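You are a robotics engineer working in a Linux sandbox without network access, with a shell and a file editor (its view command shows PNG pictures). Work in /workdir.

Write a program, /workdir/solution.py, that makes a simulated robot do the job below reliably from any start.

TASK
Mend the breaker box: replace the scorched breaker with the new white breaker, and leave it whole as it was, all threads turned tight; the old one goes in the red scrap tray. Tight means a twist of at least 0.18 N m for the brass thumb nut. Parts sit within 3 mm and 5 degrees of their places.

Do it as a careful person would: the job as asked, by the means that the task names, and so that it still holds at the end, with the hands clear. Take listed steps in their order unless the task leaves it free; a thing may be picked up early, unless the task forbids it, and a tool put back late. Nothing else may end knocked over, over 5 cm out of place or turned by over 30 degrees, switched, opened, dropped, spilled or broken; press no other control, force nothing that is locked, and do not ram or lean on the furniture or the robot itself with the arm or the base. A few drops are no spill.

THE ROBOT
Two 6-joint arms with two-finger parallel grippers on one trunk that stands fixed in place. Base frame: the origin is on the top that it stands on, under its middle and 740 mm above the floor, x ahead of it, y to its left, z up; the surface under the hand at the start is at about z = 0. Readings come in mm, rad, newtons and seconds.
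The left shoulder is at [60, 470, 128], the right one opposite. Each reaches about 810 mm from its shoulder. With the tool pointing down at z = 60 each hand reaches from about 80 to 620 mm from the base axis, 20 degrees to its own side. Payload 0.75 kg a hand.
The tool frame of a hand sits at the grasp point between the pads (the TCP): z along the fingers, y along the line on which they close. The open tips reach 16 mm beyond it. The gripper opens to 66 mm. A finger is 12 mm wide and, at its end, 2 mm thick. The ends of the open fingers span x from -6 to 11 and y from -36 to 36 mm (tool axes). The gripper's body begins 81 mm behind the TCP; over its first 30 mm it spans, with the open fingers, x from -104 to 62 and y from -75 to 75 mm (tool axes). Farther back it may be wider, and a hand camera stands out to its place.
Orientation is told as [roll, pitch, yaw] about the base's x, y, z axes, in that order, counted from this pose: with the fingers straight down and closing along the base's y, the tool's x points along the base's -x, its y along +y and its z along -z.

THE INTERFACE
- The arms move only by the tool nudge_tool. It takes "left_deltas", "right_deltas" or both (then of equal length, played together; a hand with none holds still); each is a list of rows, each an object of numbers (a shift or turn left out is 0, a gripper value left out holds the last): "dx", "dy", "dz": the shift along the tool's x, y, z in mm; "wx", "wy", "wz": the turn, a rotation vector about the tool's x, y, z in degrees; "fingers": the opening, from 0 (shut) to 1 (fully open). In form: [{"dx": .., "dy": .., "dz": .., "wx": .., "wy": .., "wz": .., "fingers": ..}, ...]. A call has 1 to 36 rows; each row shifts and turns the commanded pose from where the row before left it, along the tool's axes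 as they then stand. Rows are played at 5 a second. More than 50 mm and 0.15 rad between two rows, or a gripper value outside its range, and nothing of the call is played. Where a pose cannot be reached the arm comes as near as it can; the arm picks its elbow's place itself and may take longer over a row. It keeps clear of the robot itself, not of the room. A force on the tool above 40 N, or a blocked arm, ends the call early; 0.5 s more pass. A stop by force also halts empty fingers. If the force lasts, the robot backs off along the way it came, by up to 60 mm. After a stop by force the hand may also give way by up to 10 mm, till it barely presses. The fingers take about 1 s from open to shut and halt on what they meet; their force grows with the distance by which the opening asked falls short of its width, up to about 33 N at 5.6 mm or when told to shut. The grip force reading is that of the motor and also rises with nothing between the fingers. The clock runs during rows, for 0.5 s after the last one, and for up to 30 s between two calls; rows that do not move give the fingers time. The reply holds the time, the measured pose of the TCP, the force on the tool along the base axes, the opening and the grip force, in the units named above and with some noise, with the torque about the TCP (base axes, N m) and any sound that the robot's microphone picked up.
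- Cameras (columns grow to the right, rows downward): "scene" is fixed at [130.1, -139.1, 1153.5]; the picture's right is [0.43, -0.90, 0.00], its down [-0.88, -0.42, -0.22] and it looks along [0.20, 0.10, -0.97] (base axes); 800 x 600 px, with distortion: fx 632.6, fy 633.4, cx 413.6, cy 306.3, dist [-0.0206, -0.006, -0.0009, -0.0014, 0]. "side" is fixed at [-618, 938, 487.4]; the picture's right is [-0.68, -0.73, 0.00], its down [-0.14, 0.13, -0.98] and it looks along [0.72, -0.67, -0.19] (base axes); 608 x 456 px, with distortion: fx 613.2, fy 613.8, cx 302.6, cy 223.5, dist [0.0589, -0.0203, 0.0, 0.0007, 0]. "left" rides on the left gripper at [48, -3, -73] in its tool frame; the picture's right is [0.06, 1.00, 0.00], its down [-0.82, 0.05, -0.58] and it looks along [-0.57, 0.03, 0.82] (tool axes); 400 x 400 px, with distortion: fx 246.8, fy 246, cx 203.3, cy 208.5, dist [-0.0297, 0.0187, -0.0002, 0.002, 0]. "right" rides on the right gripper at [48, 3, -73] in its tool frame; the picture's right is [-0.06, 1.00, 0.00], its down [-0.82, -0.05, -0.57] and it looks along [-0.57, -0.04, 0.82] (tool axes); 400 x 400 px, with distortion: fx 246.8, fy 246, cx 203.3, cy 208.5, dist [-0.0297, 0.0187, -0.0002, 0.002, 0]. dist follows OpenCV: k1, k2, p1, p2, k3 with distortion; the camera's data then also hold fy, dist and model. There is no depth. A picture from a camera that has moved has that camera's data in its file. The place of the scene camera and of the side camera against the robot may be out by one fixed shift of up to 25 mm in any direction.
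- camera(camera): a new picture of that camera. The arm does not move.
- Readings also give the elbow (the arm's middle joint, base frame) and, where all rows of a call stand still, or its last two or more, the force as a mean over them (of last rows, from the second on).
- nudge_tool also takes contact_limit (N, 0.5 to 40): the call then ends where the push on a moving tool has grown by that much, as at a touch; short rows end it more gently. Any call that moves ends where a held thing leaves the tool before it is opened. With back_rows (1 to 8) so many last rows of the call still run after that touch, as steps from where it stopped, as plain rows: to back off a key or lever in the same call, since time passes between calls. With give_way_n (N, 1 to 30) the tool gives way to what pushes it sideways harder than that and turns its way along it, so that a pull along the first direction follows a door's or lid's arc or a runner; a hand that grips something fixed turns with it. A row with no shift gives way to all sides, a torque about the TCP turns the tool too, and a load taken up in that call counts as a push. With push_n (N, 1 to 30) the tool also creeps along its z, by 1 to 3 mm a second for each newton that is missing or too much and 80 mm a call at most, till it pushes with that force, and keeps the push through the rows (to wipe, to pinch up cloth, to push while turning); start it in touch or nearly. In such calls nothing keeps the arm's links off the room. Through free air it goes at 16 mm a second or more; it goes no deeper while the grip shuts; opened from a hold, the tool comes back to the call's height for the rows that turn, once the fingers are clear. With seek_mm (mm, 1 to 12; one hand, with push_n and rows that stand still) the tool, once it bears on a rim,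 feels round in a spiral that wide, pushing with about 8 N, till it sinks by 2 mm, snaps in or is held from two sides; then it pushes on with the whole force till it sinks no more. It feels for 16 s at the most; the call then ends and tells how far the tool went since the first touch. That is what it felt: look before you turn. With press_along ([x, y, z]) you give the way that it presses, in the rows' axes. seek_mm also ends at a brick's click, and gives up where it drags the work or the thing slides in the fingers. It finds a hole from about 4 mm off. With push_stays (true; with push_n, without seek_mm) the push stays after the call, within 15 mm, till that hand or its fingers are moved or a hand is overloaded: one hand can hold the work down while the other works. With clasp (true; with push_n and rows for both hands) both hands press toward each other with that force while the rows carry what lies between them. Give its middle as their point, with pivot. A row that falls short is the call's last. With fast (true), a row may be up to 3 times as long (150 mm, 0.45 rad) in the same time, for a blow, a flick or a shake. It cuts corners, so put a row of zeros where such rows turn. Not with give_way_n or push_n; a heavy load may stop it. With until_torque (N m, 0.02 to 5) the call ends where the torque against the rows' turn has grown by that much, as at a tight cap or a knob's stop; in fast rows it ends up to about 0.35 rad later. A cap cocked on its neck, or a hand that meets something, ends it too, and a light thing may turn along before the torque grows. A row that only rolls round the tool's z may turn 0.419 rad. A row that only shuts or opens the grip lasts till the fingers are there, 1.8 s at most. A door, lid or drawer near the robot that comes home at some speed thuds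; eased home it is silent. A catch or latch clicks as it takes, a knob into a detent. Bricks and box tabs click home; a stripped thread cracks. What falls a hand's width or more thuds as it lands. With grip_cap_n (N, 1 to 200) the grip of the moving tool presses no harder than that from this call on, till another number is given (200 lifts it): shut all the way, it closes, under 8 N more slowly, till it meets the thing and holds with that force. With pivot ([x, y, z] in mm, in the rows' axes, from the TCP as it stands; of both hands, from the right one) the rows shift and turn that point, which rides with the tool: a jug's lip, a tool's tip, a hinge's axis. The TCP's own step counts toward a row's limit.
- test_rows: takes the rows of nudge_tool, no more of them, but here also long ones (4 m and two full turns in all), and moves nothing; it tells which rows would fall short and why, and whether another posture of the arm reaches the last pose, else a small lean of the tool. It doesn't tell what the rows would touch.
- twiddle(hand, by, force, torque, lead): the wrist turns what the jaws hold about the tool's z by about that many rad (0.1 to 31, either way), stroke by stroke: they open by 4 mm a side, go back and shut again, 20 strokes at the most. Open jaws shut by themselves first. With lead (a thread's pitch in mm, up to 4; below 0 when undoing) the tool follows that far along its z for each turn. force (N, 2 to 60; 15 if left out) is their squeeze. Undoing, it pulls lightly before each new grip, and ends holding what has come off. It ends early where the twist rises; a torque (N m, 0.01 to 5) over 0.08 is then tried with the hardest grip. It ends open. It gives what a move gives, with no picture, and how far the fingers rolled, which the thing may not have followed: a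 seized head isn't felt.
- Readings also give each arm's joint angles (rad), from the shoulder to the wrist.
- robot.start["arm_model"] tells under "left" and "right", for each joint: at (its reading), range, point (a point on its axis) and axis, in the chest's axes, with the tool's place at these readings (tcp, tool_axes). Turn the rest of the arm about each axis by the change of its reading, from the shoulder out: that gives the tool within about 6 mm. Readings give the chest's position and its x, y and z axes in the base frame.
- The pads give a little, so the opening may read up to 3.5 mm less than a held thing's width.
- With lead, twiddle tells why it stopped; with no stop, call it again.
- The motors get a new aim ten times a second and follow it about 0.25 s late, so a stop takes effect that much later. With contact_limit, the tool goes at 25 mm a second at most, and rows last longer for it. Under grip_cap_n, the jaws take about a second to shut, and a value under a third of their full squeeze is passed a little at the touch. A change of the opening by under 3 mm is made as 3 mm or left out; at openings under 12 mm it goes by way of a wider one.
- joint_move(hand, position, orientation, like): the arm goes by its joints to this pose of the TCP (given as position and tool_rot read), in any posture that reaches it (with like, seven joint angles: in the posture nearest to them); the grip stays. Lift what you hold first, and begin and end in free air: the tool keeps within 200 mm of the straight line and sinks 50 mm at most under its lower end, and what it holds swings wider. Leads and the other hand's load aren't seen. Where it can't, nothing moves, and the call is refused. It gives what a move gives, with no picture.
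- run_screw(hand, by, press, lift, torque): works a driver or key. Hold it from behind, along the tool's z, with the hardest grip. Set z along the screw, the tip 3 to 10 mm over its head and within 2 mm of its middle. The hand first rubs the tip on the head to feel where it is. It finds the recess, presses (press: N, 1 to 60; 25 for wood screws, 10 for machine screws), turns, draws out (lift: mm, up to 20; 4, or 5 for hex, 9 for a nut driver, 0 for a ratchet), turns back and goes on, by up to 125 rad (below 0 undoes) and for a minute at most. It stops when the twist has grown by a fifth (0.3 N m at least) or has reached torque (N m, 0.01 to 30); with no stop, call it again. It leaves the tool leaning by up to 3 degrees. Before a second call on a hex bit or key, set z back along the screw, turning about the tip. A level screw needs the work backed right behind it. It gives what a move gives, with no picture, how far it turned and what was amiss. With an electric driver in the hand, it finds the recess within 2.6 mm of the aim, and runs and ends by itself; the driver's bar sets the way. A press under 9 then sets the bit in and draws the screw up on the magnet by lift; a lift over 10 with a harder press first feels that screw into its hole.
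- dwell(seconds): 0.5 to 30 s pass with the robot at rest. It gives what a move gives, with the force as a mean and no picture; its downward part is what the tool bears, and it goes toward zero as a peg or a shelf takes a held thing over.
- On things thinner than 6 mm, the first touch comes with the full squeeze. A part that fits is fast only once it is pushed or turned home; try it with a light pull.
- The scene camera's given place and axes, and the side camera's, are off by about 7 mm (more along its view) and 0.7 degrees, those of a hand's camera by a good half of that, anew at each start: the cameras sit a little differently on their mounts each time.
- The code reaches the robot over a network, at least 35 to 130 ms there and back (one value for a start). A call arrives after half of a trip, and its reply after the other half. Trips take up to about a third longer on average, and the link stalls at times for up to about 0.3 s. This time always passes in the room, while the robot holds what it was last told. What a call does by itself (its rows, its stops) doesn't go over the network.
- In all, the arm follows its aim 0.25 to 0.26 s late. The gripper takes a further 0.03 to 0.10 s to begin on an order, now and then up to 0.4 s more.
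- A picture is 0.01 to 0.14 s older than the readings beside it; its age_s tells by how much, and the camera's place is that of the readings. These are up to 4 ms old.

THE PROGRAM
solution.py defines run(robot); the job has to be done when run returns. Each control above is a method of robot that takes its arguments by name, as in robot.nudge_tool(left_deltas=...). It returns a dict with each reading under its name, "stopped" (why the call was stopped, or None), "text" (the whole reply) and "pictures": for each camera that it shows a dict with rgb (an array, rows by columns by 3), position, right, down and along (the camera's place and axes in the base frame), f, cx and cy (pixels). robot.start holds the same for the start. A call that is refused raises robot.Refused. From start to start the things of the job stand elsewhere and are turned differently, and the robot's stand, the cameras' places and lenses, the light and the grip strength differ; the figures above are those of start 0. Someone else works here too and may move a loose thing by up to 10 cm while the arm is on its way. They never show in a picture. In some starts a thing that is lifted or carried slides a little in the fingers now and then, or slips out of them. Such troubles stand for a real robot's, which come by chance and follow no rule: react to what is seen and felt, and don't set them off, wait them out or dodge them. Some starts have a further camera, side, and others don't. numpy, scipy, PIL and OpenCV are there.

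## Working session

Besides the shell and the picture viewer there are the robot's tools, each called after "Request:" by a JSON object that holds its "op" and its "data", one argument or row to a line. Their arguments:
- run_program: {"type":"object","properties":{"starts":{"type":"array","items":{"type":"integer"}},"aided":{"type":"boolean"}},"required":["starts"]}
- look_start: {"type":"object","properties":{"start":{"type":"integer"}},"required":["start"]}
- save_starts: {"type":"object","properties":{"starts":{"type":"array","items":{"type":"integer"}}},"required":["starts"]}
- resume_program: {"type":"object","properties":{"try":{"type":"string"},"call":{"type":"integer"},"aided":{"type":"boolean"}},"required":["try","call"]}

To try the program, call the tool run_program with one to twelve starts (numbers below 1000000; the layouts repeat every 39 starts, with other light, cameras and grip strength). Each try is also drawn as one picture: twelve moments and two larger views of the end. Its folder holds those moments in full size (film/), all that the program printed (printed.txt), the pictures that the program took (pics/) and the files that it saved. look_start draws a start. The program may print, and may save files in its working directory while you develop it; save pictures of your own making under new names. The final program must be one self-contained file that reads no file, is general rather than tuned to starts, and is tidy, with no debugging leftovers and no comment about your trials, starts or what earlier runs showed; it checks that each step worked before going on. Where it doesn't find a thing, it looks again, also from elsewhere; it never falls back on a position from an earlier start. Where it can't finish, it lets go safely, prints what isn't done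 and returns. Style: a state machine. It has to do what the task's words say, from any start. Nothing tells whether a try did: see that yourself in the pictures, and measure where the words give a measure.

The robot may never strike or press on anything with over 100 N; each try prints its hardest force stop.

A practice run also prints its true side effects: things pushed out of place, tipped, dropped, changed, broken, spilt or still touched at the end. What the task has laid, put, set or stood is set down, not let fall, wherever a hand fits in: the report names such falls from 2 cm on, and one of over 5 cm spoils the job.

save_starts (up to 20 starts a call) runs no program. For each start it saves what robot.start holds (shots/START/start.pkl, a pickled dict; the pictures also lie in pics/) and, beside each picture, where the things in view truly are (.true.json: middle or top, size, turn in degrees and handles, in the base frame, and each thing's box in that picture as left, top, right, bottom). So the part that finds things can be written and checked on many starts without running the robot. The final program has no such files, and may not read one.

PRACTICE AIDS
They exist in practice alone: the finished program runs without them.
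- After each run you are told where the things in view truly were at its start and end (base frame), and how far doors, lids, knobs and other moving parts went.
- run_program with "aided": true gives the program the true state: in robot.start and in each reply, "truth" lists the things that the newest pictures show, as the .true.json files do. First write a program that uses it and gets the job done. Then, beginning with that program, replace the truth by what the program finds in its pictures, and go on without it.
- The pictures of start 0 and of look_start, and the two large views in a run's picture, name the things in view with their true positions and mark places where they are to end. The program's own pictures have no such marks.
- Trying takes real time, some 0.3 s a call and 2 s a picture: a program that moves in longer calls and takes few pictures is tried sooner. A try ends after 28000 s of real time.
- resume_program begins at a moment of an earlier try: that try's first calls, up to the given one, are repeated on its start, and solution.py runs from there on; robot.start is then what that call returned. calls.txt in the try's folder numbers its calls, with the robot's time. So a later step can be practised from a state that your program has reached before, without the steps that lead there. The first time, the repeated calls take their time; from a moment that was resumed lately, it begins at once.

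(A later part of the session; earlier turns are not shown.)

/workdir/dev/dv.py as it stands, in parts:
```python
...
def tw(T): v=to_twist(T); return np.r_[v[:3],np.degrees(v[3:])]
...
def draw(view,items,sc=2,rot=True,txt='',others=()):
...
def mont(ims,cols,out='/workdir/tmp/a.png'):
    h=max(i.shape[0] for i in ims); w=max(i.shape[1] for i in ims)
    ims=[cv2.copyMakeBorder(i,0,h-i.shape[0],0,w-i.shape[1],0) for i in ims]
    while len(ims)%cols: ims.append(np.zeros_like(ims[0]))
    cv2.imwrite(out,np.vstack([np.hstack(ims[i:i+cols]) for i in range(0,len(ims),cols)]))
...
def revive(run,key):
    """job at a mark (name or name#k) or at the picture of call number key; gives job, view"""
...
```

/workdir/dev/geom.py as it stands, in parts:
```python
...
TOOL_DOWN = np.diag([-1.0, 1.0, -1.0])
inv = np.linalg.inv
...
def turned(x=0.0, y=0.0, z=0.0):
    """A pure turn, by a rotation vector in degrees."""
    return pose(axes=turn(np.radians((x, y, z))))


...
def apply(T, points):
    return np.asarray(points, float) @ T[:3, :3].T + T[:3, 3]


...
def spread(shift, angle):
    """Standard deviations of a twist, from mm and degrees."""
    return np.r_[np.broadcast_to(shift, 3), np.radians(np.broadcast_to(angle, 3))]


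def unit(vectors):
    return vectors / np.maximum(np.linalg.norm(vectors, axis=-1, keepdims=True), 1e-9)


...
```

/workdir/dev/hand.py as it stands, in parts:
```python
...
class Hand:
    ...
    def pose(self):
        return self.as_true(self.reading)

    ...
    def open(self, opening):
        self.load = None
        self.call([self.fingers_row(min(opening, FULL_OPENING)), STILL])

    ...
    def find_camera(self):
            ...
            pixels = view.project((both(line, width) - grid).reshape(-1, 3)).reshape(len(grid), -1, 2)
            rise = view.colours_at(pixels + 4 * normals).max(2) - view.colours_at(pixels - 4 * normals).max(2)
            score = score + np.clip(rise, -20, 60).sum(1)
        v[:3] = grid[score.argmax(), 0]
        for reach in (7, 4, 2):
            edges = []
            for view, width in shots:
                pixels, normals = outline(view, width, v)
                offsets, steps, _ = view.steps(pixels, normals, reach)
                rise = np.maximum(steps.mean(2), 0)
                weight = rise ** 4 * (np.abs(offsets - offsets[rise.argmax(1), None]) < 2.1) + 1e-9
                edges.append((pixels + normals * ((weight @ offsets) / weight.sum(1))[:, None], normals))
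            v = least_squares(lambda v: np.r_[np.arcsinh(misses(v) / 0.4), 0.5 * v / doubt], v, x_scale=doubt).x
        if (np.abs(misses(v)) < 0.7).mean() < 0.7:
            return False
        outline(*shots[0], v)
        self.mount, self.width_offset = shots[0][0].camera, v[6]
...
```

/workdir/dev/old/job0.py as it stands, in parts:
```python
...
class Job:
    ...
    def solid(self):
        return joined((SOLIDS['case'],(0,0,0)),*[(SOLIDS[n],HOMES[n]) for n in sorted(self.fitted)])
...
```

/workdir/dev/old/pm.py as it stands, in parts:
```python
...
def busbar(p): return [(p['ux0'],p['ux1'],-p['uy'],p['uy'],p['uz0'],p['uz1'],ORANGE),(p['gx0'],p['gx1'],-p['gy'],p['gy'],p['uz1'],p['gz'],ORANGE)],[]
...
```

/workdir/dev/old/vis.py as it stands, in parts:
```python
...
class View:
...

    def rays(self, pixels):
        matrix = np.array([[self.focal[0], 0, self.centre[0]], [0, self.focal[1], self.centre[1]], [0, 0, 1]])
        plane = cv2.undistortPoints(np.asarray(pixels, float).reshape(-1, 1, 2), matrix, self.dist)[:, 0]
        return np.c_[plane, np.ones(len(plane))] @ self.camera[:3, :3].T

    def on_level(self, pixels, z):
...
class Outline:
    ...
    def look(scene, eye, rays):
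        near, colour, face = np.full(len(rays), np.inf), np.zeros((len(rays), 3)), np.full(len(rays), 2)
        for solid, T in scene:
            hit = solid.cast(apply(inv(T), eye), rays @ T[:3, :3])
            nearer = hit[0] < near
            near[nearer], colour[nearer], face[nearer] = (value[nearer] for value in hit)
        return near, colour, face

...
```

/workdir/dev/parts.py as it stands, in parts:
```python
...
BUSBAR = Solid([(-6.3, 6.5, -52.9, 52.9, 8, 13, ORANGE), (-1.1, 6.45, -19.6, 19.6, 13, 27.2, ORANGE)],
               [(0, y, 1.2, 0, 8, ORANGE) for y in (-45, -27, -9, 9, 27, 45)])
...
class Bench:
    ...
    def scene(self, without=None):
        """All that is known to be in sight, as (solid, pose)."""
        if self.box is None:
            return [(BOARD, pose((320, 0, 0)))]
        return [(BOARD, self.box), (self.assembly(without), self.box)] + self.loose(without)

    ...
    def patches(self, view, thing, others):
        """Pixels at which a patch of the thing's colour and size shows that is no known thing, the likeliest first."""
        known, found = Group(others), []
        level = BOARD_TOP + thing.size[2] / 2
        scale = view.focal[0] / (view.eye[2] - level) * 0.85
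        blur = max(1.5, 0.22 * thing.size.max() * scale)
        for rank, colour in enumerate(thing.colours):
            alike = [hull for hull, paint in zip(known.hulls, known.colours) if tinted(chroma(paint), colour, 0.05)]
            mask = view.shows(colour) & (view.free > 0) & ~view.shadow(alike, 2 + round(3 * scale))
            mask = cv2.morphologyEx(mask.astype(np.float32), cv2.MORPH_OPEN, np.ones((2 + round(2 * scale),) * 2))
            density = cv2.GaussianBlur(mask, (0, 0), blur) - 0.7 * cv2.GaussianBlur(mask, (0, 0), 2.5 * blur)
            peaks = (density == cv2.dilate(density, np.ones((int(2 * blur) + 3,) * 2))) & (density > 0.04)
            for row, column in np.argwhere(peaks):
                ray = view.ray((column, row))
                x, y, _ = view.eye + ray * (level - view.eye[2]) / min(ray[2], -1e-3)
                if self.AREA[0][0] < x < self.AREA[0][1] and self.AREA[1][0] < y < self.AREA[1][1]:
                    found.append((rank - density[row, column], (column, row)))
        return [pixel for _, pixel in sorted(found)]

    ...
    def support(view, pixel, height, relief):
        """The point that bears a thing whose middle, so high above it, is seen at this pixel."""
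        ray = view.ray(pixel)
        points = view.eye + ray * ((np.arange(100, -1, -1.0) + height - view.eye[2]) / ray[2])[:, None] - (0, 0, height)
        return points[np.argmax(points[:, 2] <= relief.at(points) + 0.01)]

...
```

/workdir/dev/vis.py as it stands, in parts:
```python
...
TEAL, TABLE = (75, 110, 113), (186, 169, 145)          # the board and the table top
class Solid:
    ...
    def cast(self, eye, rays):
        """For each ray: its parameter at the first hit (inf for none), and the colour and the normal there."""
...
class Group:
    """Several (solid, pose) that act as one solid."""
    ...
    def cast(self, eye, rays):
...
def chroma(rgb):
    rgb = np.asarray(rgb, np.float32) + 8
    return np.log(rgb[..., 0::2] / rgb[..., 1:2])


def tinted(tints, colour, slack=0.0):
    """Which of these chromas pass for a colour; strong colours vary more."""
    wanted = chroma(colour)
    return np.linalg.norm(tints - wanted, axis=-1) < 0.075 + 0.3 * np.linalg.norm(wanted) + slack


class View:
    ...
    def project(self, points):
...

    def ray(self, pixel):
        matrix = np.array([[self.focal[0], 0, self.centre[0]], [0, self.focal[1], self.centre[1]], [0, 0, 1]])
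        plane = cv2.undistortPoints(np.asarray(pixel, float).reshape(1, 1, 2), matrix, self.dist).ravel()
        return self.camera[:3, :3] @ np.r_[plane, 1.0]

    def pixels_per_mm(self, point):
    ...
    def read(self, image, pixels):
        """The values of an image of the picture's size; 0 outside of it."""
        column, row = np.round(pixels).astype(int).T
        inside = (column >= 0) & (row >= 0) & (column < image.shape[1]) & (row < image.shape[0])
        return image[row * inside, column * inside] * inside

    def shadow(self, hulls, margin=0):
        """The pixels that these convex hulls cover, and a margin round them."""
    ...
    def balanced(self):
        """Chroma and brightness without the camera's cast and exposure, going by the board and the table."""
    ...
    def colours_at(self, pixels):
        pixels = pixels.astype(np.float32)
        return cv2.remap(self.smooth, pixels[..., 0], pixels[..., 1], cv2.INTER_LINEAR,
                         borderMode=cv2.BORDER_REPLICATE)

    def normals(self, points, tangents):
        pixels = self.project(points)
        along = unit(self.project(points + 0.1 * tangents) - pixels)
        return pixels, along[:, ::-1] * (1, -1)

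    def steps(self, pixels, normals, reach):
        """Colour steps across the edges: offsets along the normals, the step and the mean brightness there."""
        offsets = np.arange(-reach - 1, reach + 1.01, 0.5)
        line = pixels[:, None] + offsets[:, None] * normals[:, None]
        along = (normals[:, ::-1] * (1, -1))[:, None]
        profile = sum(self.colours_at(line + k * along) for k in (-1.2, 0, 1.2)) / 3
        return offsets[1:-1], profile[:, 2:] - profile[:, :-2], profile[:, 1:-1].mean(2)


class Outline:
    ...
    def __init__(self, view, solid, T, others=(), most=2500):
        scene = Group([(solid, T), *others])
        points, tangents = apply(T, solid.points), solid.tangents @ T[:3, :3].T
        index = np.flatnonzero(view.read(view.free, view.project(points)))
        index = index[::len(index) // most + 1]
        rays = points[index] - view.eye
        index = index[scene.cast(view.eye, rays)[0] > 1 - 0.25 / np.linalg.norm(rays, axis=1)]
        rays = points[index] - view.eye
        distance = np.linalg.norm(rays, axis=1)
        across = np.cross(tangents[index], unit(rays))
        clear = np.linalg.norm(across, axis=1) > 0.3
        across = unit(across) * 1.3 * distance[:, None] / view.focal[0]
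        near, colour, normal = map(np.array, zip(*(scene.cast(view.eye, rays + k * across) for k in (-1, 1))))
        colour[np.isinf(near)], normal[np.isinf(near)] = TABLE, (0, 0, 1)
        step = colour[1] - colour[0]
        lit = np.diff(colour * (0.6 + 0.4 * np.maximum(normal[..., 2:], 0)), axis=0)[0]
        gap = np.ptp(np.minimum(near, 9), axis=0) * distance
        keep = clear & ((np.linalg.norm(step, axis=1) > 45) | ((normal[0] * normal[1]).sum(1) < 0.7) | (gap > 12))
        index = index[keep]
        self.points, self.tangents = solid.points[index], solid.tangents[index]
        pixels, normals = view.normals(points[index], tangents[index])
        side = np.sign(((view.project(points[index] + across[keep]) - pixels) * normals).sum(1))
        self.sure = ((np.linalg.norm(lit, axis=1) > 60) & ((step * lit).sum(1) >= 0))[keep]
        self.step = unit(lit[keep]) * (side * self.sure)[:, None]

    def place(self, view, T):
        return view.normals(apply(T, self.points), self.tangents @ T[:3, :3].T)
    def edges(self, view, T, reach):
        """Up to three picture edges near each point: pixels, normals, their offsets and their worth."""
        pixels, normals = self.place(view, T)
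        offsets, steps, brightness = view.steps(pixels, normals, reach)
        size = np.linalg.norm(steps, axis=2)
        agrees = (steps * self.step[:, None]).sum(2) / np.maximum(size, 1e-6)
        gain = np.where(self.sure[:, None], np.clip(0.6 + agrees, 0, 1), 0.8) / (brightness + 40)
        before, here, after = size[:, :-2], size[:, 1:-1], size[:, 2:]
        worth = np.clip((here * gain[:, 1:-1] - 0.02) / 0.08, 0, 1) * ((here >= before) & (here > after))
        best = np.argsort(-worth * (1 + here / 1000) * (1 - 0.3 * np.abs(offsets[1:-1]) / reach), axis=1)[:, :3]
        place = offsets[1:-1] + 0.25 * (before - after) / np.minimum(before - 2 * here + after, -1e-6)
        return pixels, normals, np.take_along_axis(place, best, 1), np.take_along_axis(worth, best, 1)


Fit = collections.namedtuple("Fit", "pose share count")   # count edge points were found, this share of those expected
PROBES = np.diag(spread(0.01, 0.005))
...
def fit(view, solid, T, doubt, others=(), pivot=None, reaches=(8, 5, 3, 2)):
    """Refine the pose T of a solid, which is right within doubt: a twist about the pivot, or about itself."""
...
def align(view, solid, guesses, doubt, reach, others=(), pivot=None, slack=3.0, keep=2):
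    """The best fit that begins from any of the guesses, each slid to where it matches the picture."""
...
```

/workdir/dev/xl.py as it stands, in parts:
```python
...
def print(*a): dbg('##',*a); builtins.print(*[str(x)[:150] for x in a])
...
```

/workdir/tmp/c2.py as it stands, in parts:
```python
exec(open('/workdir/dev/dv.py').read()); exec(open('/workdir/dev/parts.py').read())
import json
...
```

View /workdir/tmp/a.png

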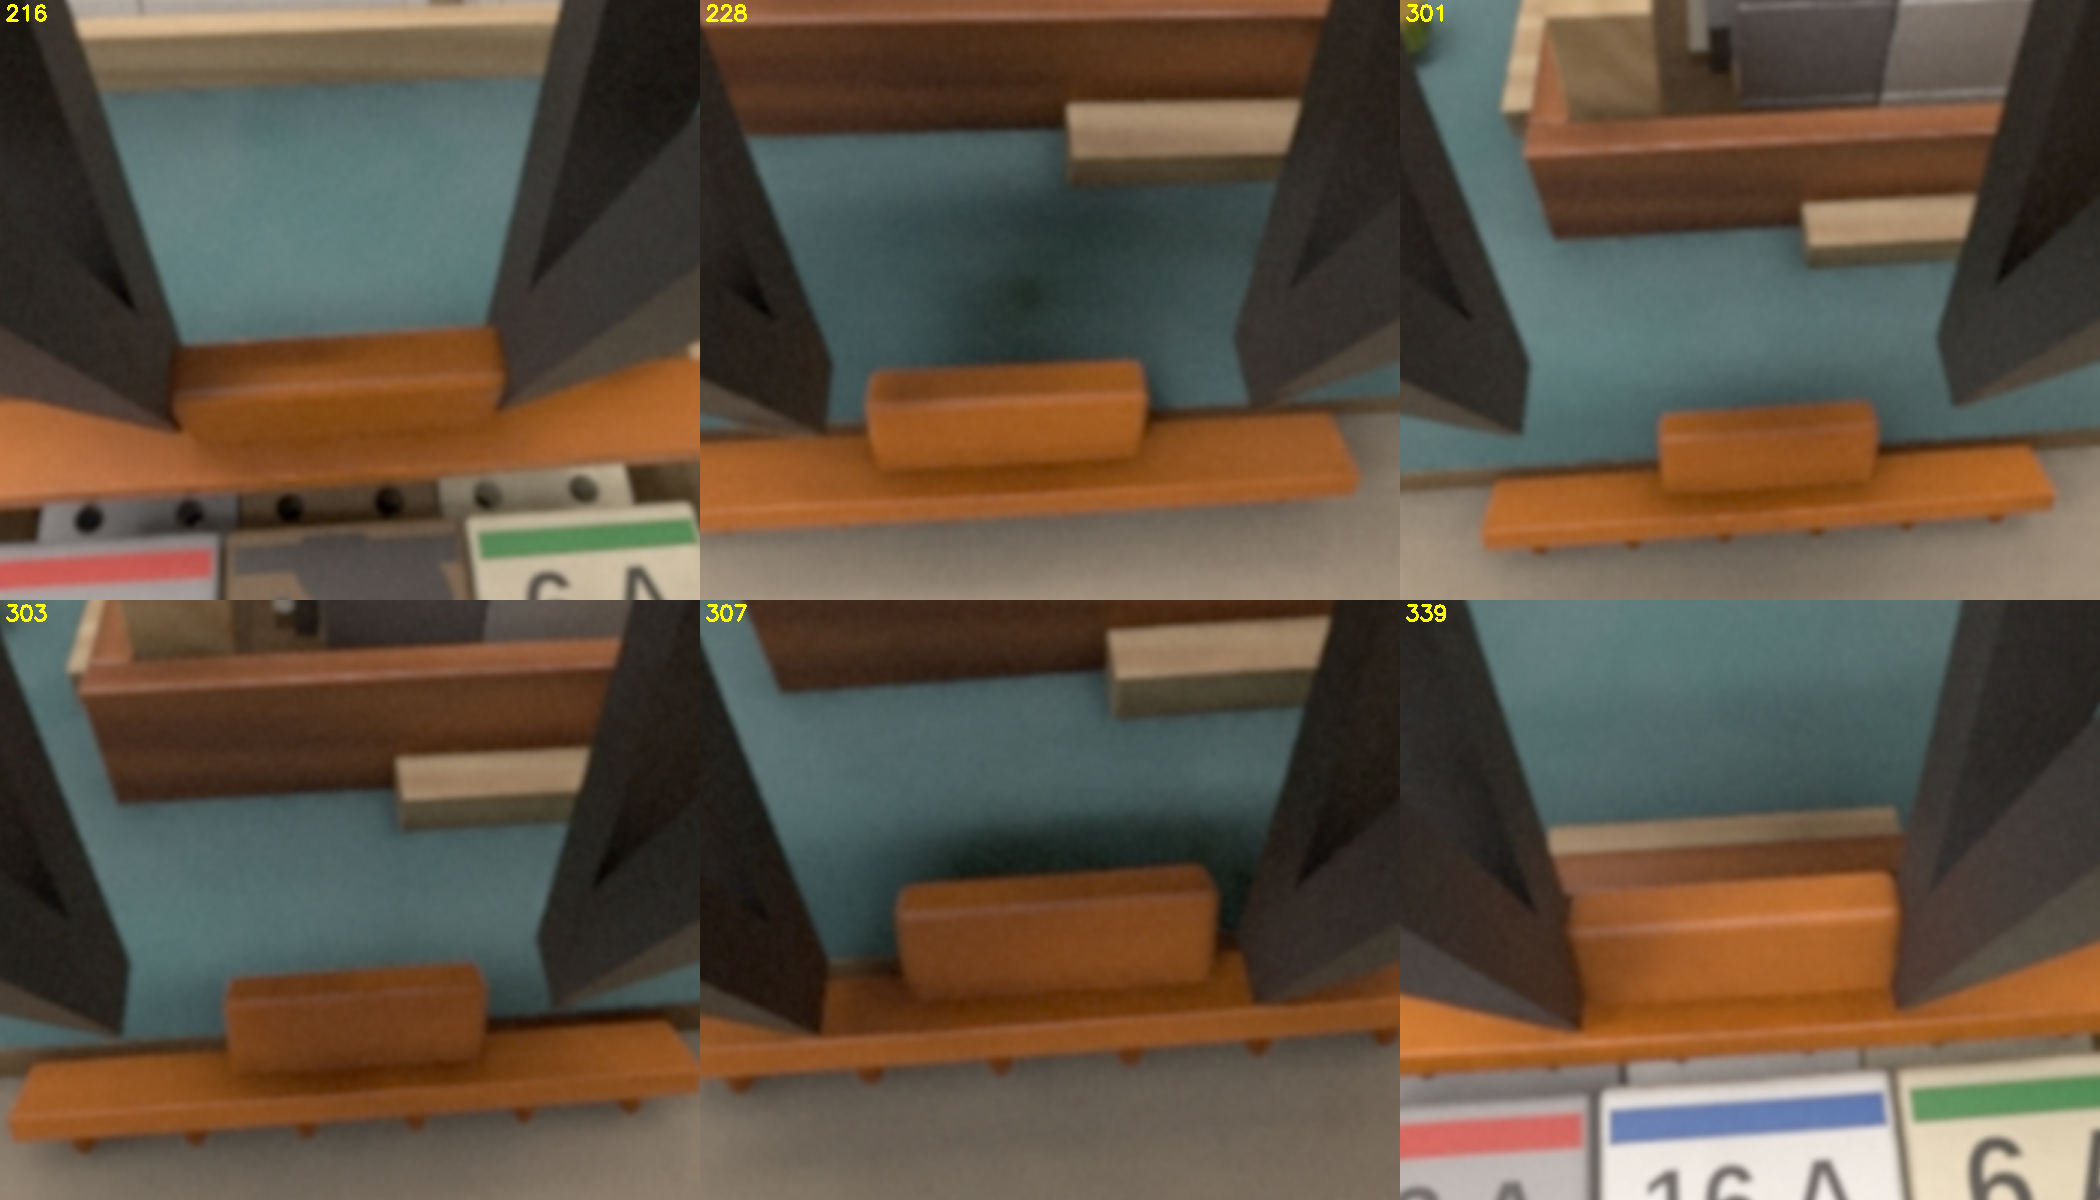

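```bash
cd /workdir && cp -r dev/*.py dev/old/ 2>/dev/null; python3 - <<'E'
import re
p='/workdir/dev/vis.py'; s=open(p).read()
s=s.replace('''    def ray(self, pixel):
        matrix = np.array([[self.focal[0], 0, self.centre[0]], [0, self.focal[1], self.centre[1]], [0, 0, 1]])
        plane = cv2.undistortPoints(np.asarray(pixel, float).reshape(1, 1, 2), matrix, self.dist).ravel()
        return self.camera[:3, :3] @ np.r_[plane, 1.0]
''','''    def rays(self, pixels):
        matrix = np.array([[self.focal[0], 0, self.centre[0]], [0, self.focal[1], self.centre[1]], [0, 0, 1]])
        plane = cv2.undistortPoints(np.asarray(pixels, float).reshape(-1, 1, 2), matrix, self.dist).reshape(-1, 2)
        return np.c_[plane, np.ones(len(plane))] @ self.camera[:3, :3].T
''')
s=s.replace('''Fit = collections''','''def likeness(view, solid, T, others):
    """How many more pixels have the expected colour with the solid at T than without it, and how many it covers."""
    covered = view.shadow([apply(T, hull) for hull in solid.hulls]) & (view.free > 0)
    rows, columns = np.nonzero(covered[::2, ::2])
    if len(rows) == 0:
        return 0.0, 0
    rays = view.rays(2 * np.c_[columns, rows])
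    (near, colour, _), (far, behind, _) = (Group(placed).cast(view.eye, rays) for placed in ([(solid, T)], others))
    behind[np.isinf(far)] = TABLE
    tints = view.balanced[0][2 * rows, 2 * columns]
    gain = tinted(tints, colour, 0.04) * 2.0 - 1 - tinted(tints, behind) * 0.5 * ~tinted(tints, colour, 0.04)
    return 4 * gain[near < far].sum(), 4 * int((near < far).sum())


Fit = collections''')
s=s.replace("np.linalg.norm(tints - wanted, axis=-1) < 0.075 + 0.3 * np.linalg.norm(wanted) + slack","np.linalg.norm(tints - wanted, axis=-1) < 0.075 + 0.3 * np.linalg.norm(wanted, axis=-1) + slack")
open(p,'w').write(s)
p='/workdir/dev/parts.py'; s=open(p).read()
s=s.replace("view.ray((column, row))","view.rays((column, row))[0]").replace("view.ray(pixel)","view.rays(pixel)[0]")
open(p,'w').write(s)
E
cat > tmp/t.py <<'E'
exec(open('/workdir/dev/dv.py').read())
for run,ks in (('018_start7',(228,301,303,307,216,323,339)),('018_start2',(225,213))):
  for k in ks:
    j,v=revive(run,k); b=j.bench; H=j.hand; held=H.load is not None
    T=H.pose@H.grasp if held else b.busbar.place
    if not held:
        try: v=j.look(wide=True)
        except Trouble: pass
    others=b.scene(b.busbar); P=T@pose((3,0,23)) if held else T@pose((0,0,13))
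    ref=H.pose@pose(axes=TOOL_DOWN) if held else b.box
    print(run,k,held)
    for lean in range(-24,33,8):
        G=P@turned(y=lean)@inv(P)@T
        f=fit(v,BUSBAR,G,spread((3,3,2),(2,6,3)),others,P); f=fit(v,BUSBAR,f.pose,spread((3,3,2),(2,6,3)),others,P,(4,2))
        g,n=likeness(v,BUSBAR,f.pose,others); o=tw(inv(ref)@f.pose)
        print('   ',lean,'%.2f %d'%(f.share,f.count),'gain %d of %d'%(g,n),o)
E
python3 tmp/t.py
```

```text
018_start7 228 False
    -24 0.56 92 gain 6006 of 6624 [-130.5   52.2   -1.7   -0.1  -16.9   -0.1]
    -16 0.56 91 gain 5982 of 6676 [-130.5   51.6   -1.2    0.   -16.9   -0.1]
    -8 0.84 127 gain 6672 of 7472 [-133.4   52.7   -0.8    0.6   -3.1   -0.1]
    0 0.85 128 gain 6660 of 7460 [-133.4   52.6   -1.     0.4   -3.    -0.1]
    8 0.57 93 gain 6296 of 8244 [-135.7   52.7    0.3   -0.1    4.8   -0.1]
    16 0.55 91 gain 6298 of 8228 [-135.6   52.8    0.1   -0.1    4.9   -0.1]
    24 0.78 141 gain 7924 of 8716 [-138.3   52.9    0.8    0.    26.4   -0.1]
    32 0.76 145 gain 7704 of 8768 [-139.1   53.     1.1    0.    30.1   -0.1]
018_start7 301 False
    -24 0.53 72 gain 3880 of 4616 [-126.7   52.2    2.     0.1  -34.9    0. ]
    -16 0.58 76 gain 3628 of 4132 [-127.7   53.9   -4.5    0.7  -21.4    0.1]
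    -8 0.66 103 gain 3920 of 4808 [-131.3   53.7   -3.5   -0.3   -6.8   -0.1]
    0 0.60 93 gain 3892 of 4804 [-131.4   53.7   -3.7   -0.    -6.4   -0. ]
    8 0.57 95 gain 3842 of 5428 [-134.6   53.8    0.    -0.1    2.2   -0. ]
    16 0.59 99 gain 3814 of 5504 [-135.    53.9    0.4    0.2    3.6    0.1]
    24 0.60 101 gain 3822 of 5512 [-135.    53.9    0.4    0.1    3.8    0. ]
    32 0.45 90 gain 2200 of 5888 [-141.6   54.3    1.     1.    28.2    0.6]
018_start7 303 False
    -24 0.39 51 gain 5740 of 5836 [-126.2   54.2   -3.7   -1.5  -26.5   -0.3]
    -16 0.39 51 gain 5740 of 5836 [-126.2   54.2   -3.7   -1.4  -26.5   -0.3]
    -8 0.47 73 gain 6396 of 6848 [-129.3   54.9   -1.9    0.   -14.8   -0.1]
    0 0.43 59 gain 5876 of 6472 [-128.6   54.2   -7.1    0.7  -11.4    0.1]
    8 0.55 92 gain 5822 of 7680 [-133.3   53.4   -3.1   -0.2    0.4   -0.2]
    16 0.54 91 gain 5816 of 8092 [-134.9   53.8   -0.7    0.2    3.2    0. ]
    24 0.59 98 gain 5774 of 8152 [-135.2   53.9   -0.5    0.3    3.9    0. ]
    32 0.53 91 gain 4978 of 7940 [-136.4   53.8   -3.4    0.3   12.3    0.1]
018_start7 307 False
    -24 0.62 46 gain 5872 of 6104 [-127.5   52.6   -1.5    0.6  -26.4    0.3]
    -16 0.54 70 gain 6988 of 7340 [-130.2   53.3   -0.4    1.8  -14.7    0.6]
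    -8 0.41 58 gain 6332 of 7144 [-129.3   54.2   -7.1    1.3  -10.5    0.6]
    0 0.54 79 gain 6308 of 9004 [-134.2   54.2   -3.2    2.2    2.8    1.1]
    8 0.54 79 gain 6112 of 8976 [-134.4   54.7   -4.3    2.     4.8    1. ]
    16 0.51 90 gain 4708 of 10276 [-139.3   55.    -2.1    1.9   20.4    1.4]
    24 0.49 89 gain 4708 of 10280 [-139.3   54.9   -2.1    1.8   20.6    1.4]
    32 0.87 152 gain 8736 of 9272 [-138.2   53.7    0.7    0.    27.9    0.3]
018_start7 216 True
    -24 0.39 25 gain 4110 of 4460 [  4.7   0.2 -33.3   0.3 -26.9   0.3]
    -16 0.65 80 gain 8256 of 9220 [ -6.3   0.1 -35.1   0.1  -2.4   0.1]
    -8 0.65 80 gain 8256 of 9220 [ -6.3   0.2 -35.1   0.   -2.4   0. ]
    0 0.65 80 gain 8252 of 9224 [ -6.3   0.2 -35.1   0.   -2.4   0. ]
    8 0.65 80 gain 8252 of 9224 [ -6.3   0.2 -35.1   0.   -2.4   0. ]
    16 0.45 60 gain 6204 of 10672 [-10.2   0.2 -34.9  -0.2   7.   -0. ]
    24 0.38 66 gain 3476 of 11832 [-16.1  -0.3 -32.7   0.5  27.4   0. ]
    32 0.39 68 gain 3346 of 11932 [-16.2  -1.  -32.3   1.   27.4   0.4]
018_start7 323 True
    -24 0.57 44 gain 4892 of 4908 [  3.2  -0.4 -32.6  -0.6 -23.2  -0.5]
    -16 0.49 58 gain 5440 of 5552 [  1.8  -0.1 -32.4  -1.2 -17.2  -0.7]
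    -8 0.49 60 gain 5736 of 7428 [ -2.2   0.7 -36.2  -0.3  -7.1  -0.7]
    0 0.58 71 gain 5410 of 8264 [ -4.3   0.2 -35.1  -1.1  -0.4  -1. ]
    8 0.56 70 gain 5350 of 8244 [ -4.3   0.4 -35.5  -0.9   0.1  -0.9]
    16 0.35 44 gain 4322 of 9884 [ -9.4  -0.1 -32.8  -0.4  15.7  -0.9]
    24 0.41 69 gain 1852 of 11548 [-16.   -1.2 -27.7  -0.5  34.7  -1.1]
    32 0.40 67 gain 1832 of 11556 [-16.   -1.2 -27.6  -0.5  34.8  -1.1]
018_start7 339 True
    -24 0.54 33 gain 3806 of 4764 [  3.1  -0.8 -27.6  -0.9 -27.4  -0.4]
    -16 0.58 35 gain 3692 of 4588 [  3.8  -1.5 -29.8  -0.8 -26.8  -0.4]
    -8 0.42 49 gain 5368 of 6296 [ -0.1  -1.  -31.4  -0.8 -17.9  -2. ]
    0 0.75 89 gain 5794 of 7164 [ -2.   -1.2 -30.1  -0.9 -15.6  -0.5]
    8 0.49 41 gain 3082 of 9076 [ -6.1  -1.2 -31.6  -1.   -6.1  -0.5]
    16 0.52 44 gain 3090 of 9112 [ -6.1  -1.5 -31.3  -0.5  -6.2  -0.2]
    24 0.50 48 gain -568 of 12208 [-15.1  -1.  -28.5  -0.9  19.2  -0. ]
    32 0.44 48 gain -978 of 12472 [-15.5  -1.3 -28.2  -0.4  20.6   0.2]
018_start2 225 False
    -24 0.49 65 gain 6428 of 7276 [-127.4   46.3    2.7    2.7  -30.2   -0.3]
    -16 0.44 44 gain 3764 of 7256 [-132.8   46.7    1.3   -1.8  -13.3   -0.4]
    -8 0.86 134 gain 7106 of 7676 [-131.8   45.8    1.2   -0.6   -6.6   -0.1]
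    0 0.85 132 gain 7098 of 7684 [-131.9   45.8    1.3   -0.6   -6.6   -0.1]
    8 0.48 80 gain 5642 of 9124 [-137.6   45.7    1.5    0.2   15.     0.1]
    16 0.53 89 gain 4846 of 9420 [-140.    45.8    2.7   -0.3   23.9   -0.1]
    24 0.53 88 gain 4842 of 9416 [-140.1   45.7    2.7   -0.1   24.1   -0.1]
    32 0.46 92 gain 3348 of 10392 [-143.1   46.7    8.2    0.5   32.4    0.3]
018_start2 213 True
    -24 0.64 44 gain 6662 of 6808 [  2.1   0.1 -32.    0.  -26.9  -0.3]
    -16 0.57 47 gain 6772 of 6956 [  1.7   0.4 -31.5  -0.1 -25.7  -0.3]
    -8 0.80 98 gain 8344 of 9580 [ -4.2   0.2 -31.9  -0.1  -2.4  -0.3]
    0 0.80 99 gain 8344 of 9580 [ -4.2   0.2 -31.9  -0.1  -2.4  -0.3]
    8 0.41 53 gain 5114 of 11696 [-10.1   0.1 -30.5   0.1  11.2  -0.1]
    16 0.42 66 gain 4352 of 12028 [-11.6   0.3 -30.2  -0.1  16.2  -0.4]
    24 0.47 82 gain 1254 of 13212 [-17.4  -0.1 -26.1   1.2  32.9   0.7]
    32 0.45 79 gain 1254 of 13228 [-17.4   1.  -26.1   0.6  32.6   0.2]
```

```bash
cd /workdir && python3 - <<'E'
p='/workdir/dev/vis.py'; s=open(p).read()
s=s.replace('''        """Colour steps across the edges: offsets along the normals, the step and the mean brightness there."""
        offsets = np.arange(-reach - 1, reach + 1.01, 0.5)
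        line = pixels[:, None] + offsets[:, None] * normals[:, None]
        along = (normals[:, ::-1] * (1, -1))[:, None]
        profile = sum(self.colours_at(line + k * along) for k in (-1.2, 0, 1.2)) / 3
        return offsets[1:-1], profile[:, 2:] - profile[:, :-2], profile[:, 1:-1].mean(2)
''','''        """Across the edges: offsets along the normals, and the step in colour, in chroma and the brightness there."""
        offsets = np.arange(-reach - 2, reach + 2.01, 0.5)
        line = pixels[:, None] + offsets[:, None] * normals[:, None]
        along = (normals[:, ::-1] * (1, -1))[:, None]
        profile = sum(self.colours_at(line + k * along) for k in (-1.2, 0, 1.2)) / 3
        tints = chroma(profile)
        return offsets[3:-3], profile[:, 4:-2] - profile[:, 2:-4], tints[:, 6:] - tints[:, :-6], profile[:, 3:-3].mean(2)
''')
s=s.replace('''        self.step = unit(lit[keep]) * (side * self.sure)[:, None]
''','''        self.step = unit(lit[keep]) * (side * self.sure)[:, None]
        self.tint = np.diff(chroma(colour), axis=0)[0][keep] * side[:, None]
''')
s=s.replace('''        offsets, steps, brightness = view.steps(pixels, normals, reach)
''','''        offsets, steps, tints, brightness = view.steps(pixels, normals, reach)
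''')
s=s.replace('''        best = np.argsort(-worth''','''        contrast = (self.tint ** 2).sum(1, keepdims=True)
        tinged = (tints[:, 1:-1] * self.tint[:, None]).sum(2) / np.maximum(contrast, 0.01)
        worth *= np.where(contrast > 0.3, np.clip(5 * tinged - 0.5, 0, 1), 1.0)
        best = np.argsort(-worth''')
open(p,'w').write(s)
p='/workdir/dev/hand.py'; s=open(p).read()
s=s.replace("offsets, steps, _ = view.steps(pixels, normals, reach)","offsets, steps = view.steps(pixels, normals, reach)[:2]")
open(p,'w').write(s)
E
python3 tmp/t.py
```

```text
018_start7 228 False
    -24 0.53 86 gain 6076 of 6796 [-130.6   52.3   -0.1   -0.9  -17.1   -0.2]
    -16 0.53 87 gain 6036 of 6740 [-130.5   52.1   -0.7   -1.1  -17.1   -0.2]
    -8 0.78 117 gain 6730 of 7568 [-133.4   52.8    0.4    1.    -3.6   -0.1]
    0 0.78 117 gain 6728 of 7556 [-133.4   52.8    0.3    0.9   -3.6   -0.1]
    8 0.79 118 gain 6722 of 7508 [-133.3   52.7   -0.3    0.5   -3.4   -0.1]
    16 0.45 74 gain 6154 of 8272 [-136.    52.9   -0.3   -0.1    6.2   -0.2]
    24 0.67 112 gain 7920 of 8736 [-138.1   53.     0.7   -0.1   24.7   -0.2]
    32 0.84 162 gain 7816 of 8752 [-138.8   53.     1.1    0.    29.    -0.2]
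018_start7 301 False
    -24 0.53 72 gain 3888 of 4632 [-126.8   52.4    2.2    0.1  -34.9    0. ]
    -16 0.53 89 gain 3720 of 4240 [-128.3   53.2   -2.6   -0.7  -21.4    0. ]
    -8 0.64 100 gain 4236 of 4844 [-131.3   53.3   -0.7   -0.5   -8.6   -0. ]
    0 0.64 100 gain 4216 of 4832 [-131.2   53.3   -1.    -0.6   -8.5   -0.1]
    8 0.70 109 gain 4148 of 4780 [-131.1   53.5   -2.1   -0.5   -8.2    0.1]
    16 0.55 93 gain 3822 of 5356 [-134.2   54.    -0.9    0.1    1.5    0. ]
    24 0.32 54 gain 2922 of 5912 [-139.5   53.7    1.6   -0.1   19.6   -0.1]
    32 0.86 174 gain 4844 of 5660 [-138.1   53.8    1.5   -0.5   28.5   -0.3]
018_start7 303 False
    -24 0.34 48 gain 5888 of 6008 [-127.    53.9   -1.6   -0.5  -26.8   -0.1]
    -16 0.38 51 gain 5776 of 5880 [-126.5   54.5   -3.    -0.8  -26.5   -0.2]
    -8 0.48 74 gain 6464 of 6952 [-129.7   53.5   -0.4    1.1  -15.3    0.2]
    0 0.36 56 gain 6048 of 6644 [-129.1   54.1   -5.6    0.8  -11.8    0.1]
    8 0.41 69 gain 5772 of 7588 [-133.    54.2   -3.7    1.2    0.4    0.4]
    16 0.40 68 gain 5620 of 7852 [-134.3   54.4   -2.7    1.9    3.6    0.7]
    24 0.34 56 gain 4500 of 8048 [-137.9   53.5   -3.    -0.6   17.3   -0.4]
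    32 0.29 56 gain 4340 of 8268 [-138.9   53.7   -1.4    0.2   19.     0.1]
018_start7 307 False
    -24 0.61 45 gain 5876 of 6108 [-127.5   52.6   -1.4    0.5  -26.4    0.3]
    -16 0.52 68 gain 7008 of 7392 [-130.3   53.4   -0.1    2.   -14.8    0.6]
    -8 0.41 57 gain 6530 of 7416 [-130.1   55.2   -4.1    1.7  -11.7    0.7]
    0 0.39 56 gain 6372 of 8992 [-134.1   54.3   -2.9    2.1    1.9    1. ]
    8 0.37 55 gain 5904 of 9116 [-134.8   54.7   -4.5    1.8    6.9    1. ]
    16 0.36 53 gain 4872 of 9740 [-137.9   54.7   -4.4    0.8   18.4    0.8]
    24 0.26 47 gain 6884 of 9672 [-138.1   54.6   -1.7    1.1   22.1   -1.3]
    32 0.87 151 gain 8728 of 9272 [-138.2   53.7    0.7    0.1   27.9    0.3]
018_start7 216 True
    -24 0.39 25 gain 4122 of 4452 [  4.8   0.2 -33.4   0.3 -26.9   0.3]
    -16 0.65 80 gain 8244 of 9232 [ -6.3   0.1 -35.1   0.1  -2.3   0.1]
    -8 0.65 80 gain 8256 of 9220 [ -6.3   0.1 -35.1   0.   -2.4   0. ]
    0 0.65 80 gain 8252 of 9224 [ -6.3   0.1 -35.1   0.1  -2.4   0.1]
    8 0.65 80 gain 8248 of 9228 [ -6.4   0.1 -35.1   0.1  -2.3   0.1]
    16 0.44 58 gain 6264 of 10636 [-10.1   0.2 -34.8  -0.2   6.6  -0.1]
    24 0.29 51 gain 3158 of 12080 [-16.4   0.2 -31.7   0.6  27.2   0.4]
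    32 0.36 66 gain 2458 of 11456 [-17.8   0.1 -34.   -0.5  35.6  -0.4]
018_start7 323 True
    -24 0.30 23 gain 4752 of 4768 [  3.9   0.3 -33.8  -0.5 -23.3  -0.4]
    -16 0.68 82 gain 6384 of 6784 [ -1.    0.  -33.2  -0.6 -14.7  -0.7]
    -8 0.67 80 gain 6372 of 6756 [ -0.9   0.1 -33.6  -0.6 -14.6  -0.7]
    0 0.46 56 gain 5736 of 7428 [ -2.2   0.7 -36.1  -0.2  -7.1  -0.7]
    8 0.33 41 gain 4762 of 9252 [ -7.3   0.4 -34.1  -0.6   9.4  -0.9]
    16 0.28 40 gain 4256 of 9908 [ -9.5   0.  -32.9  -0.5  16.2  -0.9]
    24 0.37 61 gain 1838 of 11564 [-16.   -1.3 -27.6  -0.4  34.7  -1.1]
    32 0.36 60 gain 1818 of 11564 [-16.   -1.3 -27.6  -0.4  34.8  -1.1]
018_start7 339 True
    -24 0.63 57 gain 3316 of 3948 [  6.2  -1.2 -27.5  -1.  -33.4  -0.3]
    -16 0.55 33 gain 3692 of 4588 [  3.8  -1.4 -29.9  -0.8 -26.8  -0.4]
    -8 0.75 88 gain 5782 of 7160 [ -2.   -1.2 -30.1  -0.9 -15.6  -0.5]
    0 0.75 88 gain 5786 of 7164 [ -2.   -1.2 -30.1  -0.9 -15.6  -0.5]
    8 0.75 88 gain 5790 of 7160 [ -2.   -1.2 -30.1  -0.9 -15.6  -0.5]
    16 0.48 40 gain 3088 of 9072 [ -6.1  -1.4 -31.6  -0.5  -6.   -0.4]
    24 0.45 44 gain -424 of 12356 [-14.   -0.1 -27.8  -0.6  14.2   0.2]
    32 0.47 47 gain -1114 of 12536 [-15.7  -1.2 -28.2  -0.4  21.1   0.2]
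018_start2 225 False
    -24 0.60 81 gain 5614 of 7920 [-128.2   51.4    7.2   -0.4  -30.3    0.1]
    -16 0.52 88 gain 6424 of 7164 [-129.1   47.5    2.7   -0.4  -21.3   -0. ]
    -8 0.75 117 gain 7066 of 7700 [-131.9   46.     1.5   -0.5   -6.8   -0.1]
    0 0.77 118 gain 7026 of 7756 [-132.    46.2    1.9   -0.4   -6.8   -0.1]
    8 0.79 122 gain 7090 of 7652 [-131.8   45.8    1.    -0.5   -6.7   -0.1]
    16 0.40 70 gain 4794 of 9444 [-140.2   45.8    2.9   -0.3   24.3   -0.1]
    24 0.40 70 gain 4794 of 9444 [-140.2   45.8    2.9   -0.3   24.3   -0.1]
    32 0.31 62 gain 3106 of 9968 [-143.7   45.8    6.6   -0.5   36.1   -0.3]
018_start2 213 True
    -24 0.54 44 gain 6812 of 6948 [  1.7   0.2 -32.   -0.1 -24.8  -0.2]
    -16 0.46 38 gain 6866 of 7040 [  1.4   0.4 -31.6   0.  -24.6  -0.3]
    -8 0.80 98 gain 8344 of 9580 [ -4.2   0.2 -31.9  -0.   -2.4  -0.3]
    0 0.80 99 gain 8344 of 9580 [ -4.2   0.2 -31.9  -0.1  -2.4  -0.3]
    8 0.38 49 gain 6088 of 11028 [ -7.8   0.1 -31.7   0.2   4.7  -0.1]
    16 0.41 64 gain 4380 of 12024 [-11.5   0.2 -30.2  -0.1  16.1  -0.4]
    24 0.40 63 gain 4380 of 12024 [-11.6   0.2 -30.2  -0.1  16.2  -0.3]
    32 0.34 60 gain -8 of 13292 [-19.6   0.4 -24.5   0.7  39.4   0.2]
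```

```bash
cd /workdir && cat > tmp/t.py <<'E'
exec(open('/workdir/dev/dv.py').read())
for run,ks in (('018_start7',(228,301,303,307,216,323,339,429)),('018_start2',(225,213))):
  for k in ks:
    j,v=revive(run,k); b=j.bench; H=j.hand; held=H.load is not None
    T=H.pose@H.grasp if held else b.busbar.place
    if not held:
        try: v=j.look(wide=True)
        except Trouble: pass
    others=b.scene(b.busbar); P=T@pose((0,0,16))
    ref=H.pose@pose(axes=TOOL_DOWN) if held else b.box
    print(run,k,held); res=[]; t0=time.time()
    for lean in range(-30,51,8):
        G=P@turned(y=lean)@inv(P)@T
        f=align(v,BUSBAR,[G],spread((3,3,2),(2,3,3)),8,others,G@pose((0,0,16)))
        g,n=likeness(v,BUSBAR,f.pose,others); o=tw(inv(ref)@f.pose)
        res.append((g,lean,'%.2f %d'%(f.share,f.count),'gain %d of %d'%(g,n),o))
    for r in sorted(res,key=lambda r:-r[0])[:5]: print('    ',*r[1:])
print(time.time()-t0)
E
python3 tmp/t.py
```

```text
018_start7 228 False
     18 0.67 112 gain 7932 of 8732 [-138.1   53.     0.7   -0.    24.5   -0.2]
     26 0.83 160 gain 7808 of 8760 [-138.8   53.     1.1    0.1   29.1   -0.1]
     34 0.79 152 gain 7768 of 8752 [-138.9   53.     1.1   -0.2   29.5   -0.3]
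     42 0.32 64 gain 7118 of 8580 [-141.1   53.3    1.5   -1.3   40.6   -0.9]
     10 0.31 50 gain 6776 of 8632 [-137.    52.8    0.4    0.2   13.3    1.2]
018_start7 301 False
     26 0.84 169 gain 4844 of 5668 [-138.1   53.7    1.5   -0.5   28.2   -0.3]
     34 0.86 174 gain 4840 of 5664 [-138.2   53.8    1.5   -0.5   28.5   -0.3]
     42 0.87 175 gain 4840 of 5664 [-138.2   53.8    1.5   -0.6   28.8   -0.3]
     50 0.44 88 gain 4264 of 5336 [-140.9   53.9    1.8   -1.4   42.7   -1. ]
     -6 0.64 100 gain 4220 of 4836 [-131.3   53.3   -0.8   -0.5   -8.6   -0. ]
018_start7 303 False
     34 0.79 161 gain 7372 of 8052 [-138.    53.7    1.1    0.2   27.8    0.1]
     42 0.79 160 gain 7368 of 8048 [-138.    53.7    1.1    0.2   27.8    0.1]
     26 0.77 155 gain 7356 of 8092 [-137.9   53.7    1.1    0.    27.2    0. ]
     -6 0.35 54 gain 6140 of 6776 [-129.5   54.4   -4.4    0.8  -12.3    0.1]
     -14 0.49 76 gain 6040 of 6256 [-127.9   55.3   -3.1   -0.3  -20.3   -0.1]
018_start7 307 False
     42 0.88 153 gain 8740 of 9276 [-138.2   53.7    0.7    0.    28.1    0.3]
     26 0.87 151 gain 8732 of 9276 [-138.2   53.7    0.7    0.    27.9    0.3]
     34 0.86 150 gain 8728 of 9272 [-138.2   53.7    0.7    0.1   27.9    0.3]
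     -14 0.48 64 gain 6852 of 7264 [-129.9   55.    -1.5    0.5  -14.4    0.3]
     -6 0.39 54 gain 6410 of 7320 [-129.8   55.7   -5.1    1.5  -11.3    0.6]
018_start7 216 True
     -6 0.65 80 gain 8260 of 9216 [ -6.3   0.2 -35.1  -0.   -2.4   0. ]
     2 0.65 80 gain 8252 of 9224 [ -6.4   0.2 -35.1  -0.   -2.3   0. ]
     -14 0.65 83 gain 7444 of 8252 [ -4.3  -0.3 -34.9   0.1 -15.8   0.1]
     -22 0.61 46 gain 7054 of 7880 [ -3.2  -0.1 -34.2   0.1 -21.6   0.1]
     -30 0.47 58 gain 6880 of 7932 [ -2.1   0.  -31.8   0.3 -29.5  -0.1]
018_start7 323 True
     18 0.78 107 gain 7822 of 8568 [ -6.8  -1.1 -31.2  -1.7  15.6  -1.5]
     26 0.59 90 gain 7712 of 8784 [ -7.7  -1.4 -31.4  -0.7  19.9  -1.1]
     42 0.33 52 gain 7328 of 8916 [-11.8  -1.3 -30.3  -1.2  40.2  -1.7]
     34 0.31 50 gain 6882 of 9332 [-10.5  -1.5 -30.8   0.4  29.9   0.8]
     50 0.32 50 gain 6784 of 9364 [-14.8  -0.3 -25.4  -1.3  48.4  -2. ]
018_start7 339 True
     42 0.81 118 gain 7486 of 8764 [ -7.4  -0.7 -30.8  -2.   17.5  -1.5]
     26 0.73 88 gain 7376 of 8712 [ -6.6  -1.  -30.8  -1.   12.3  -0.8]
     34 0.74 89 gain 7364 of 8708 [ -6.6  -1.  -30.9  -1.2  12.5  -0.9]
     50 0.35 52 gain 6382 of 9240 [-10.5  -2.2 -31.2   0.4  30.5   1.2]
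     10 0.51 60 gain 6242 of 7372 [ -2.5  -1.4 -30.7  -1.6 -10.6  -0.7]
018_start7 429 True
     26 0.75 89 gain 7038 of 9096 [ -6.8   1.4 -27.3  -0.5   7.2  -0.8]
     50 0.41 52 gain 6270 of 9792 [-12.3  -0.1 -28.3   0.8  33.2   1.3]
     10 0.54 65 gain 6078 of 7712 [ -3.3   0.  -28.7  -1.2 -10.6  -0.9]
     2 0.76 92 gain 5574 of 7340 [ -2.5  -0.2 -28.9  -0.6 -15.6  -0.7]
     -6 0.52 41 gain 5128 of 6852 [ -1.4  -0.3 -28.4  -0.6 -21.6  -0.6]
018_start2 225 False
     10 0.76 126 gain 8092 of 8804 [-135.2   45.8    0.8    0.    14.2    0.1]
     2 0.78 128 gain 8088 of 8800 [-135.2   45.8    0.8   -0.    14.     0. ]
     18 0.80 132 gain 7888 of 8904 [-136.2   45.9    1.    -0.4   20.3   -0.2]
     26 0.80 133 gain 7880 of 8904 [-136.3   45.9    1.1   -0.5   20.4   -0.2]
     -6 0.78 121 gain 7086 of 7656 [-131.8   45.8    1.1   -0.5   -6.7   -0.1]
018_start2 213 True
     -6 0.78 96 gain 8348 of 9576 [ -4.2   0.1 -31.9   0.1  -2.4  -0.2]
     2 0.80 99 gain 8344 of 9580 [ -4.2   0.2 -31.9  -0.1  -2.4  -0.3]
     10 0.76 94 gain 8336 of 9604 [ -4.3   0.2 -31.9  -0.   -1.9  -0.3]
     18 0.27 39 gain 7294 of 10412 [ -7.5  -0.1 -31.9   0.2  12.6   0.8]
     -14 0.65 81 gain 7226 of 8404 [ -1.5   0.1 -31.4   0.2 -19.6  -0.2]
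2.372530221939087
```

```bash
cd /workdir && cat > tmp/t.py <<'E'
exec(open('/workdir/dev/dv.py').read())
ims=[]
for run,k,leans in (('018_start7',307,(34,)),('018_start7',339,(42,26)),('018_start2',225,(10,18)),('018_start2',213,(2,))):
    j,v=revive(run,k); b=j.bench; H=j.hand; held=H.load is not None
    T=H.pose@H.grasp if held else b.busbar.place
    if not held: v=j.look(wide=True)
    others=b.scene(b.busbar); P=T@pose((0,0,16))
    ref=H.pose@pose(axes=TOOL_DOWN) if held else b.box
    for lean in leans:
        G=P@turned(y=lean)@inv(P)@T
        f=align(v,BUSBAR,[G],spread((3,3,2),(2,3,3)),8,others,G@pose((0,0,16)))
        im=draw(v,[(BUSBAR,f.pose)],5,others=others); c=2000-(v.project(apply(f.pose,[(0,0,14)]))[0]*5).astype(int)
        ims.append(cv2.putText(im[c[1]-190:c[1]+170,c[0]-150:c[0]+650].copy(),'%d lean %.1f'%(k,tw(inv(ref)@f.pose)[4]),(5,20),0,.7,(0,255,255),2))
mont(ims,2)
E
python3 tmp/t.py
```

```text
(no output)
```

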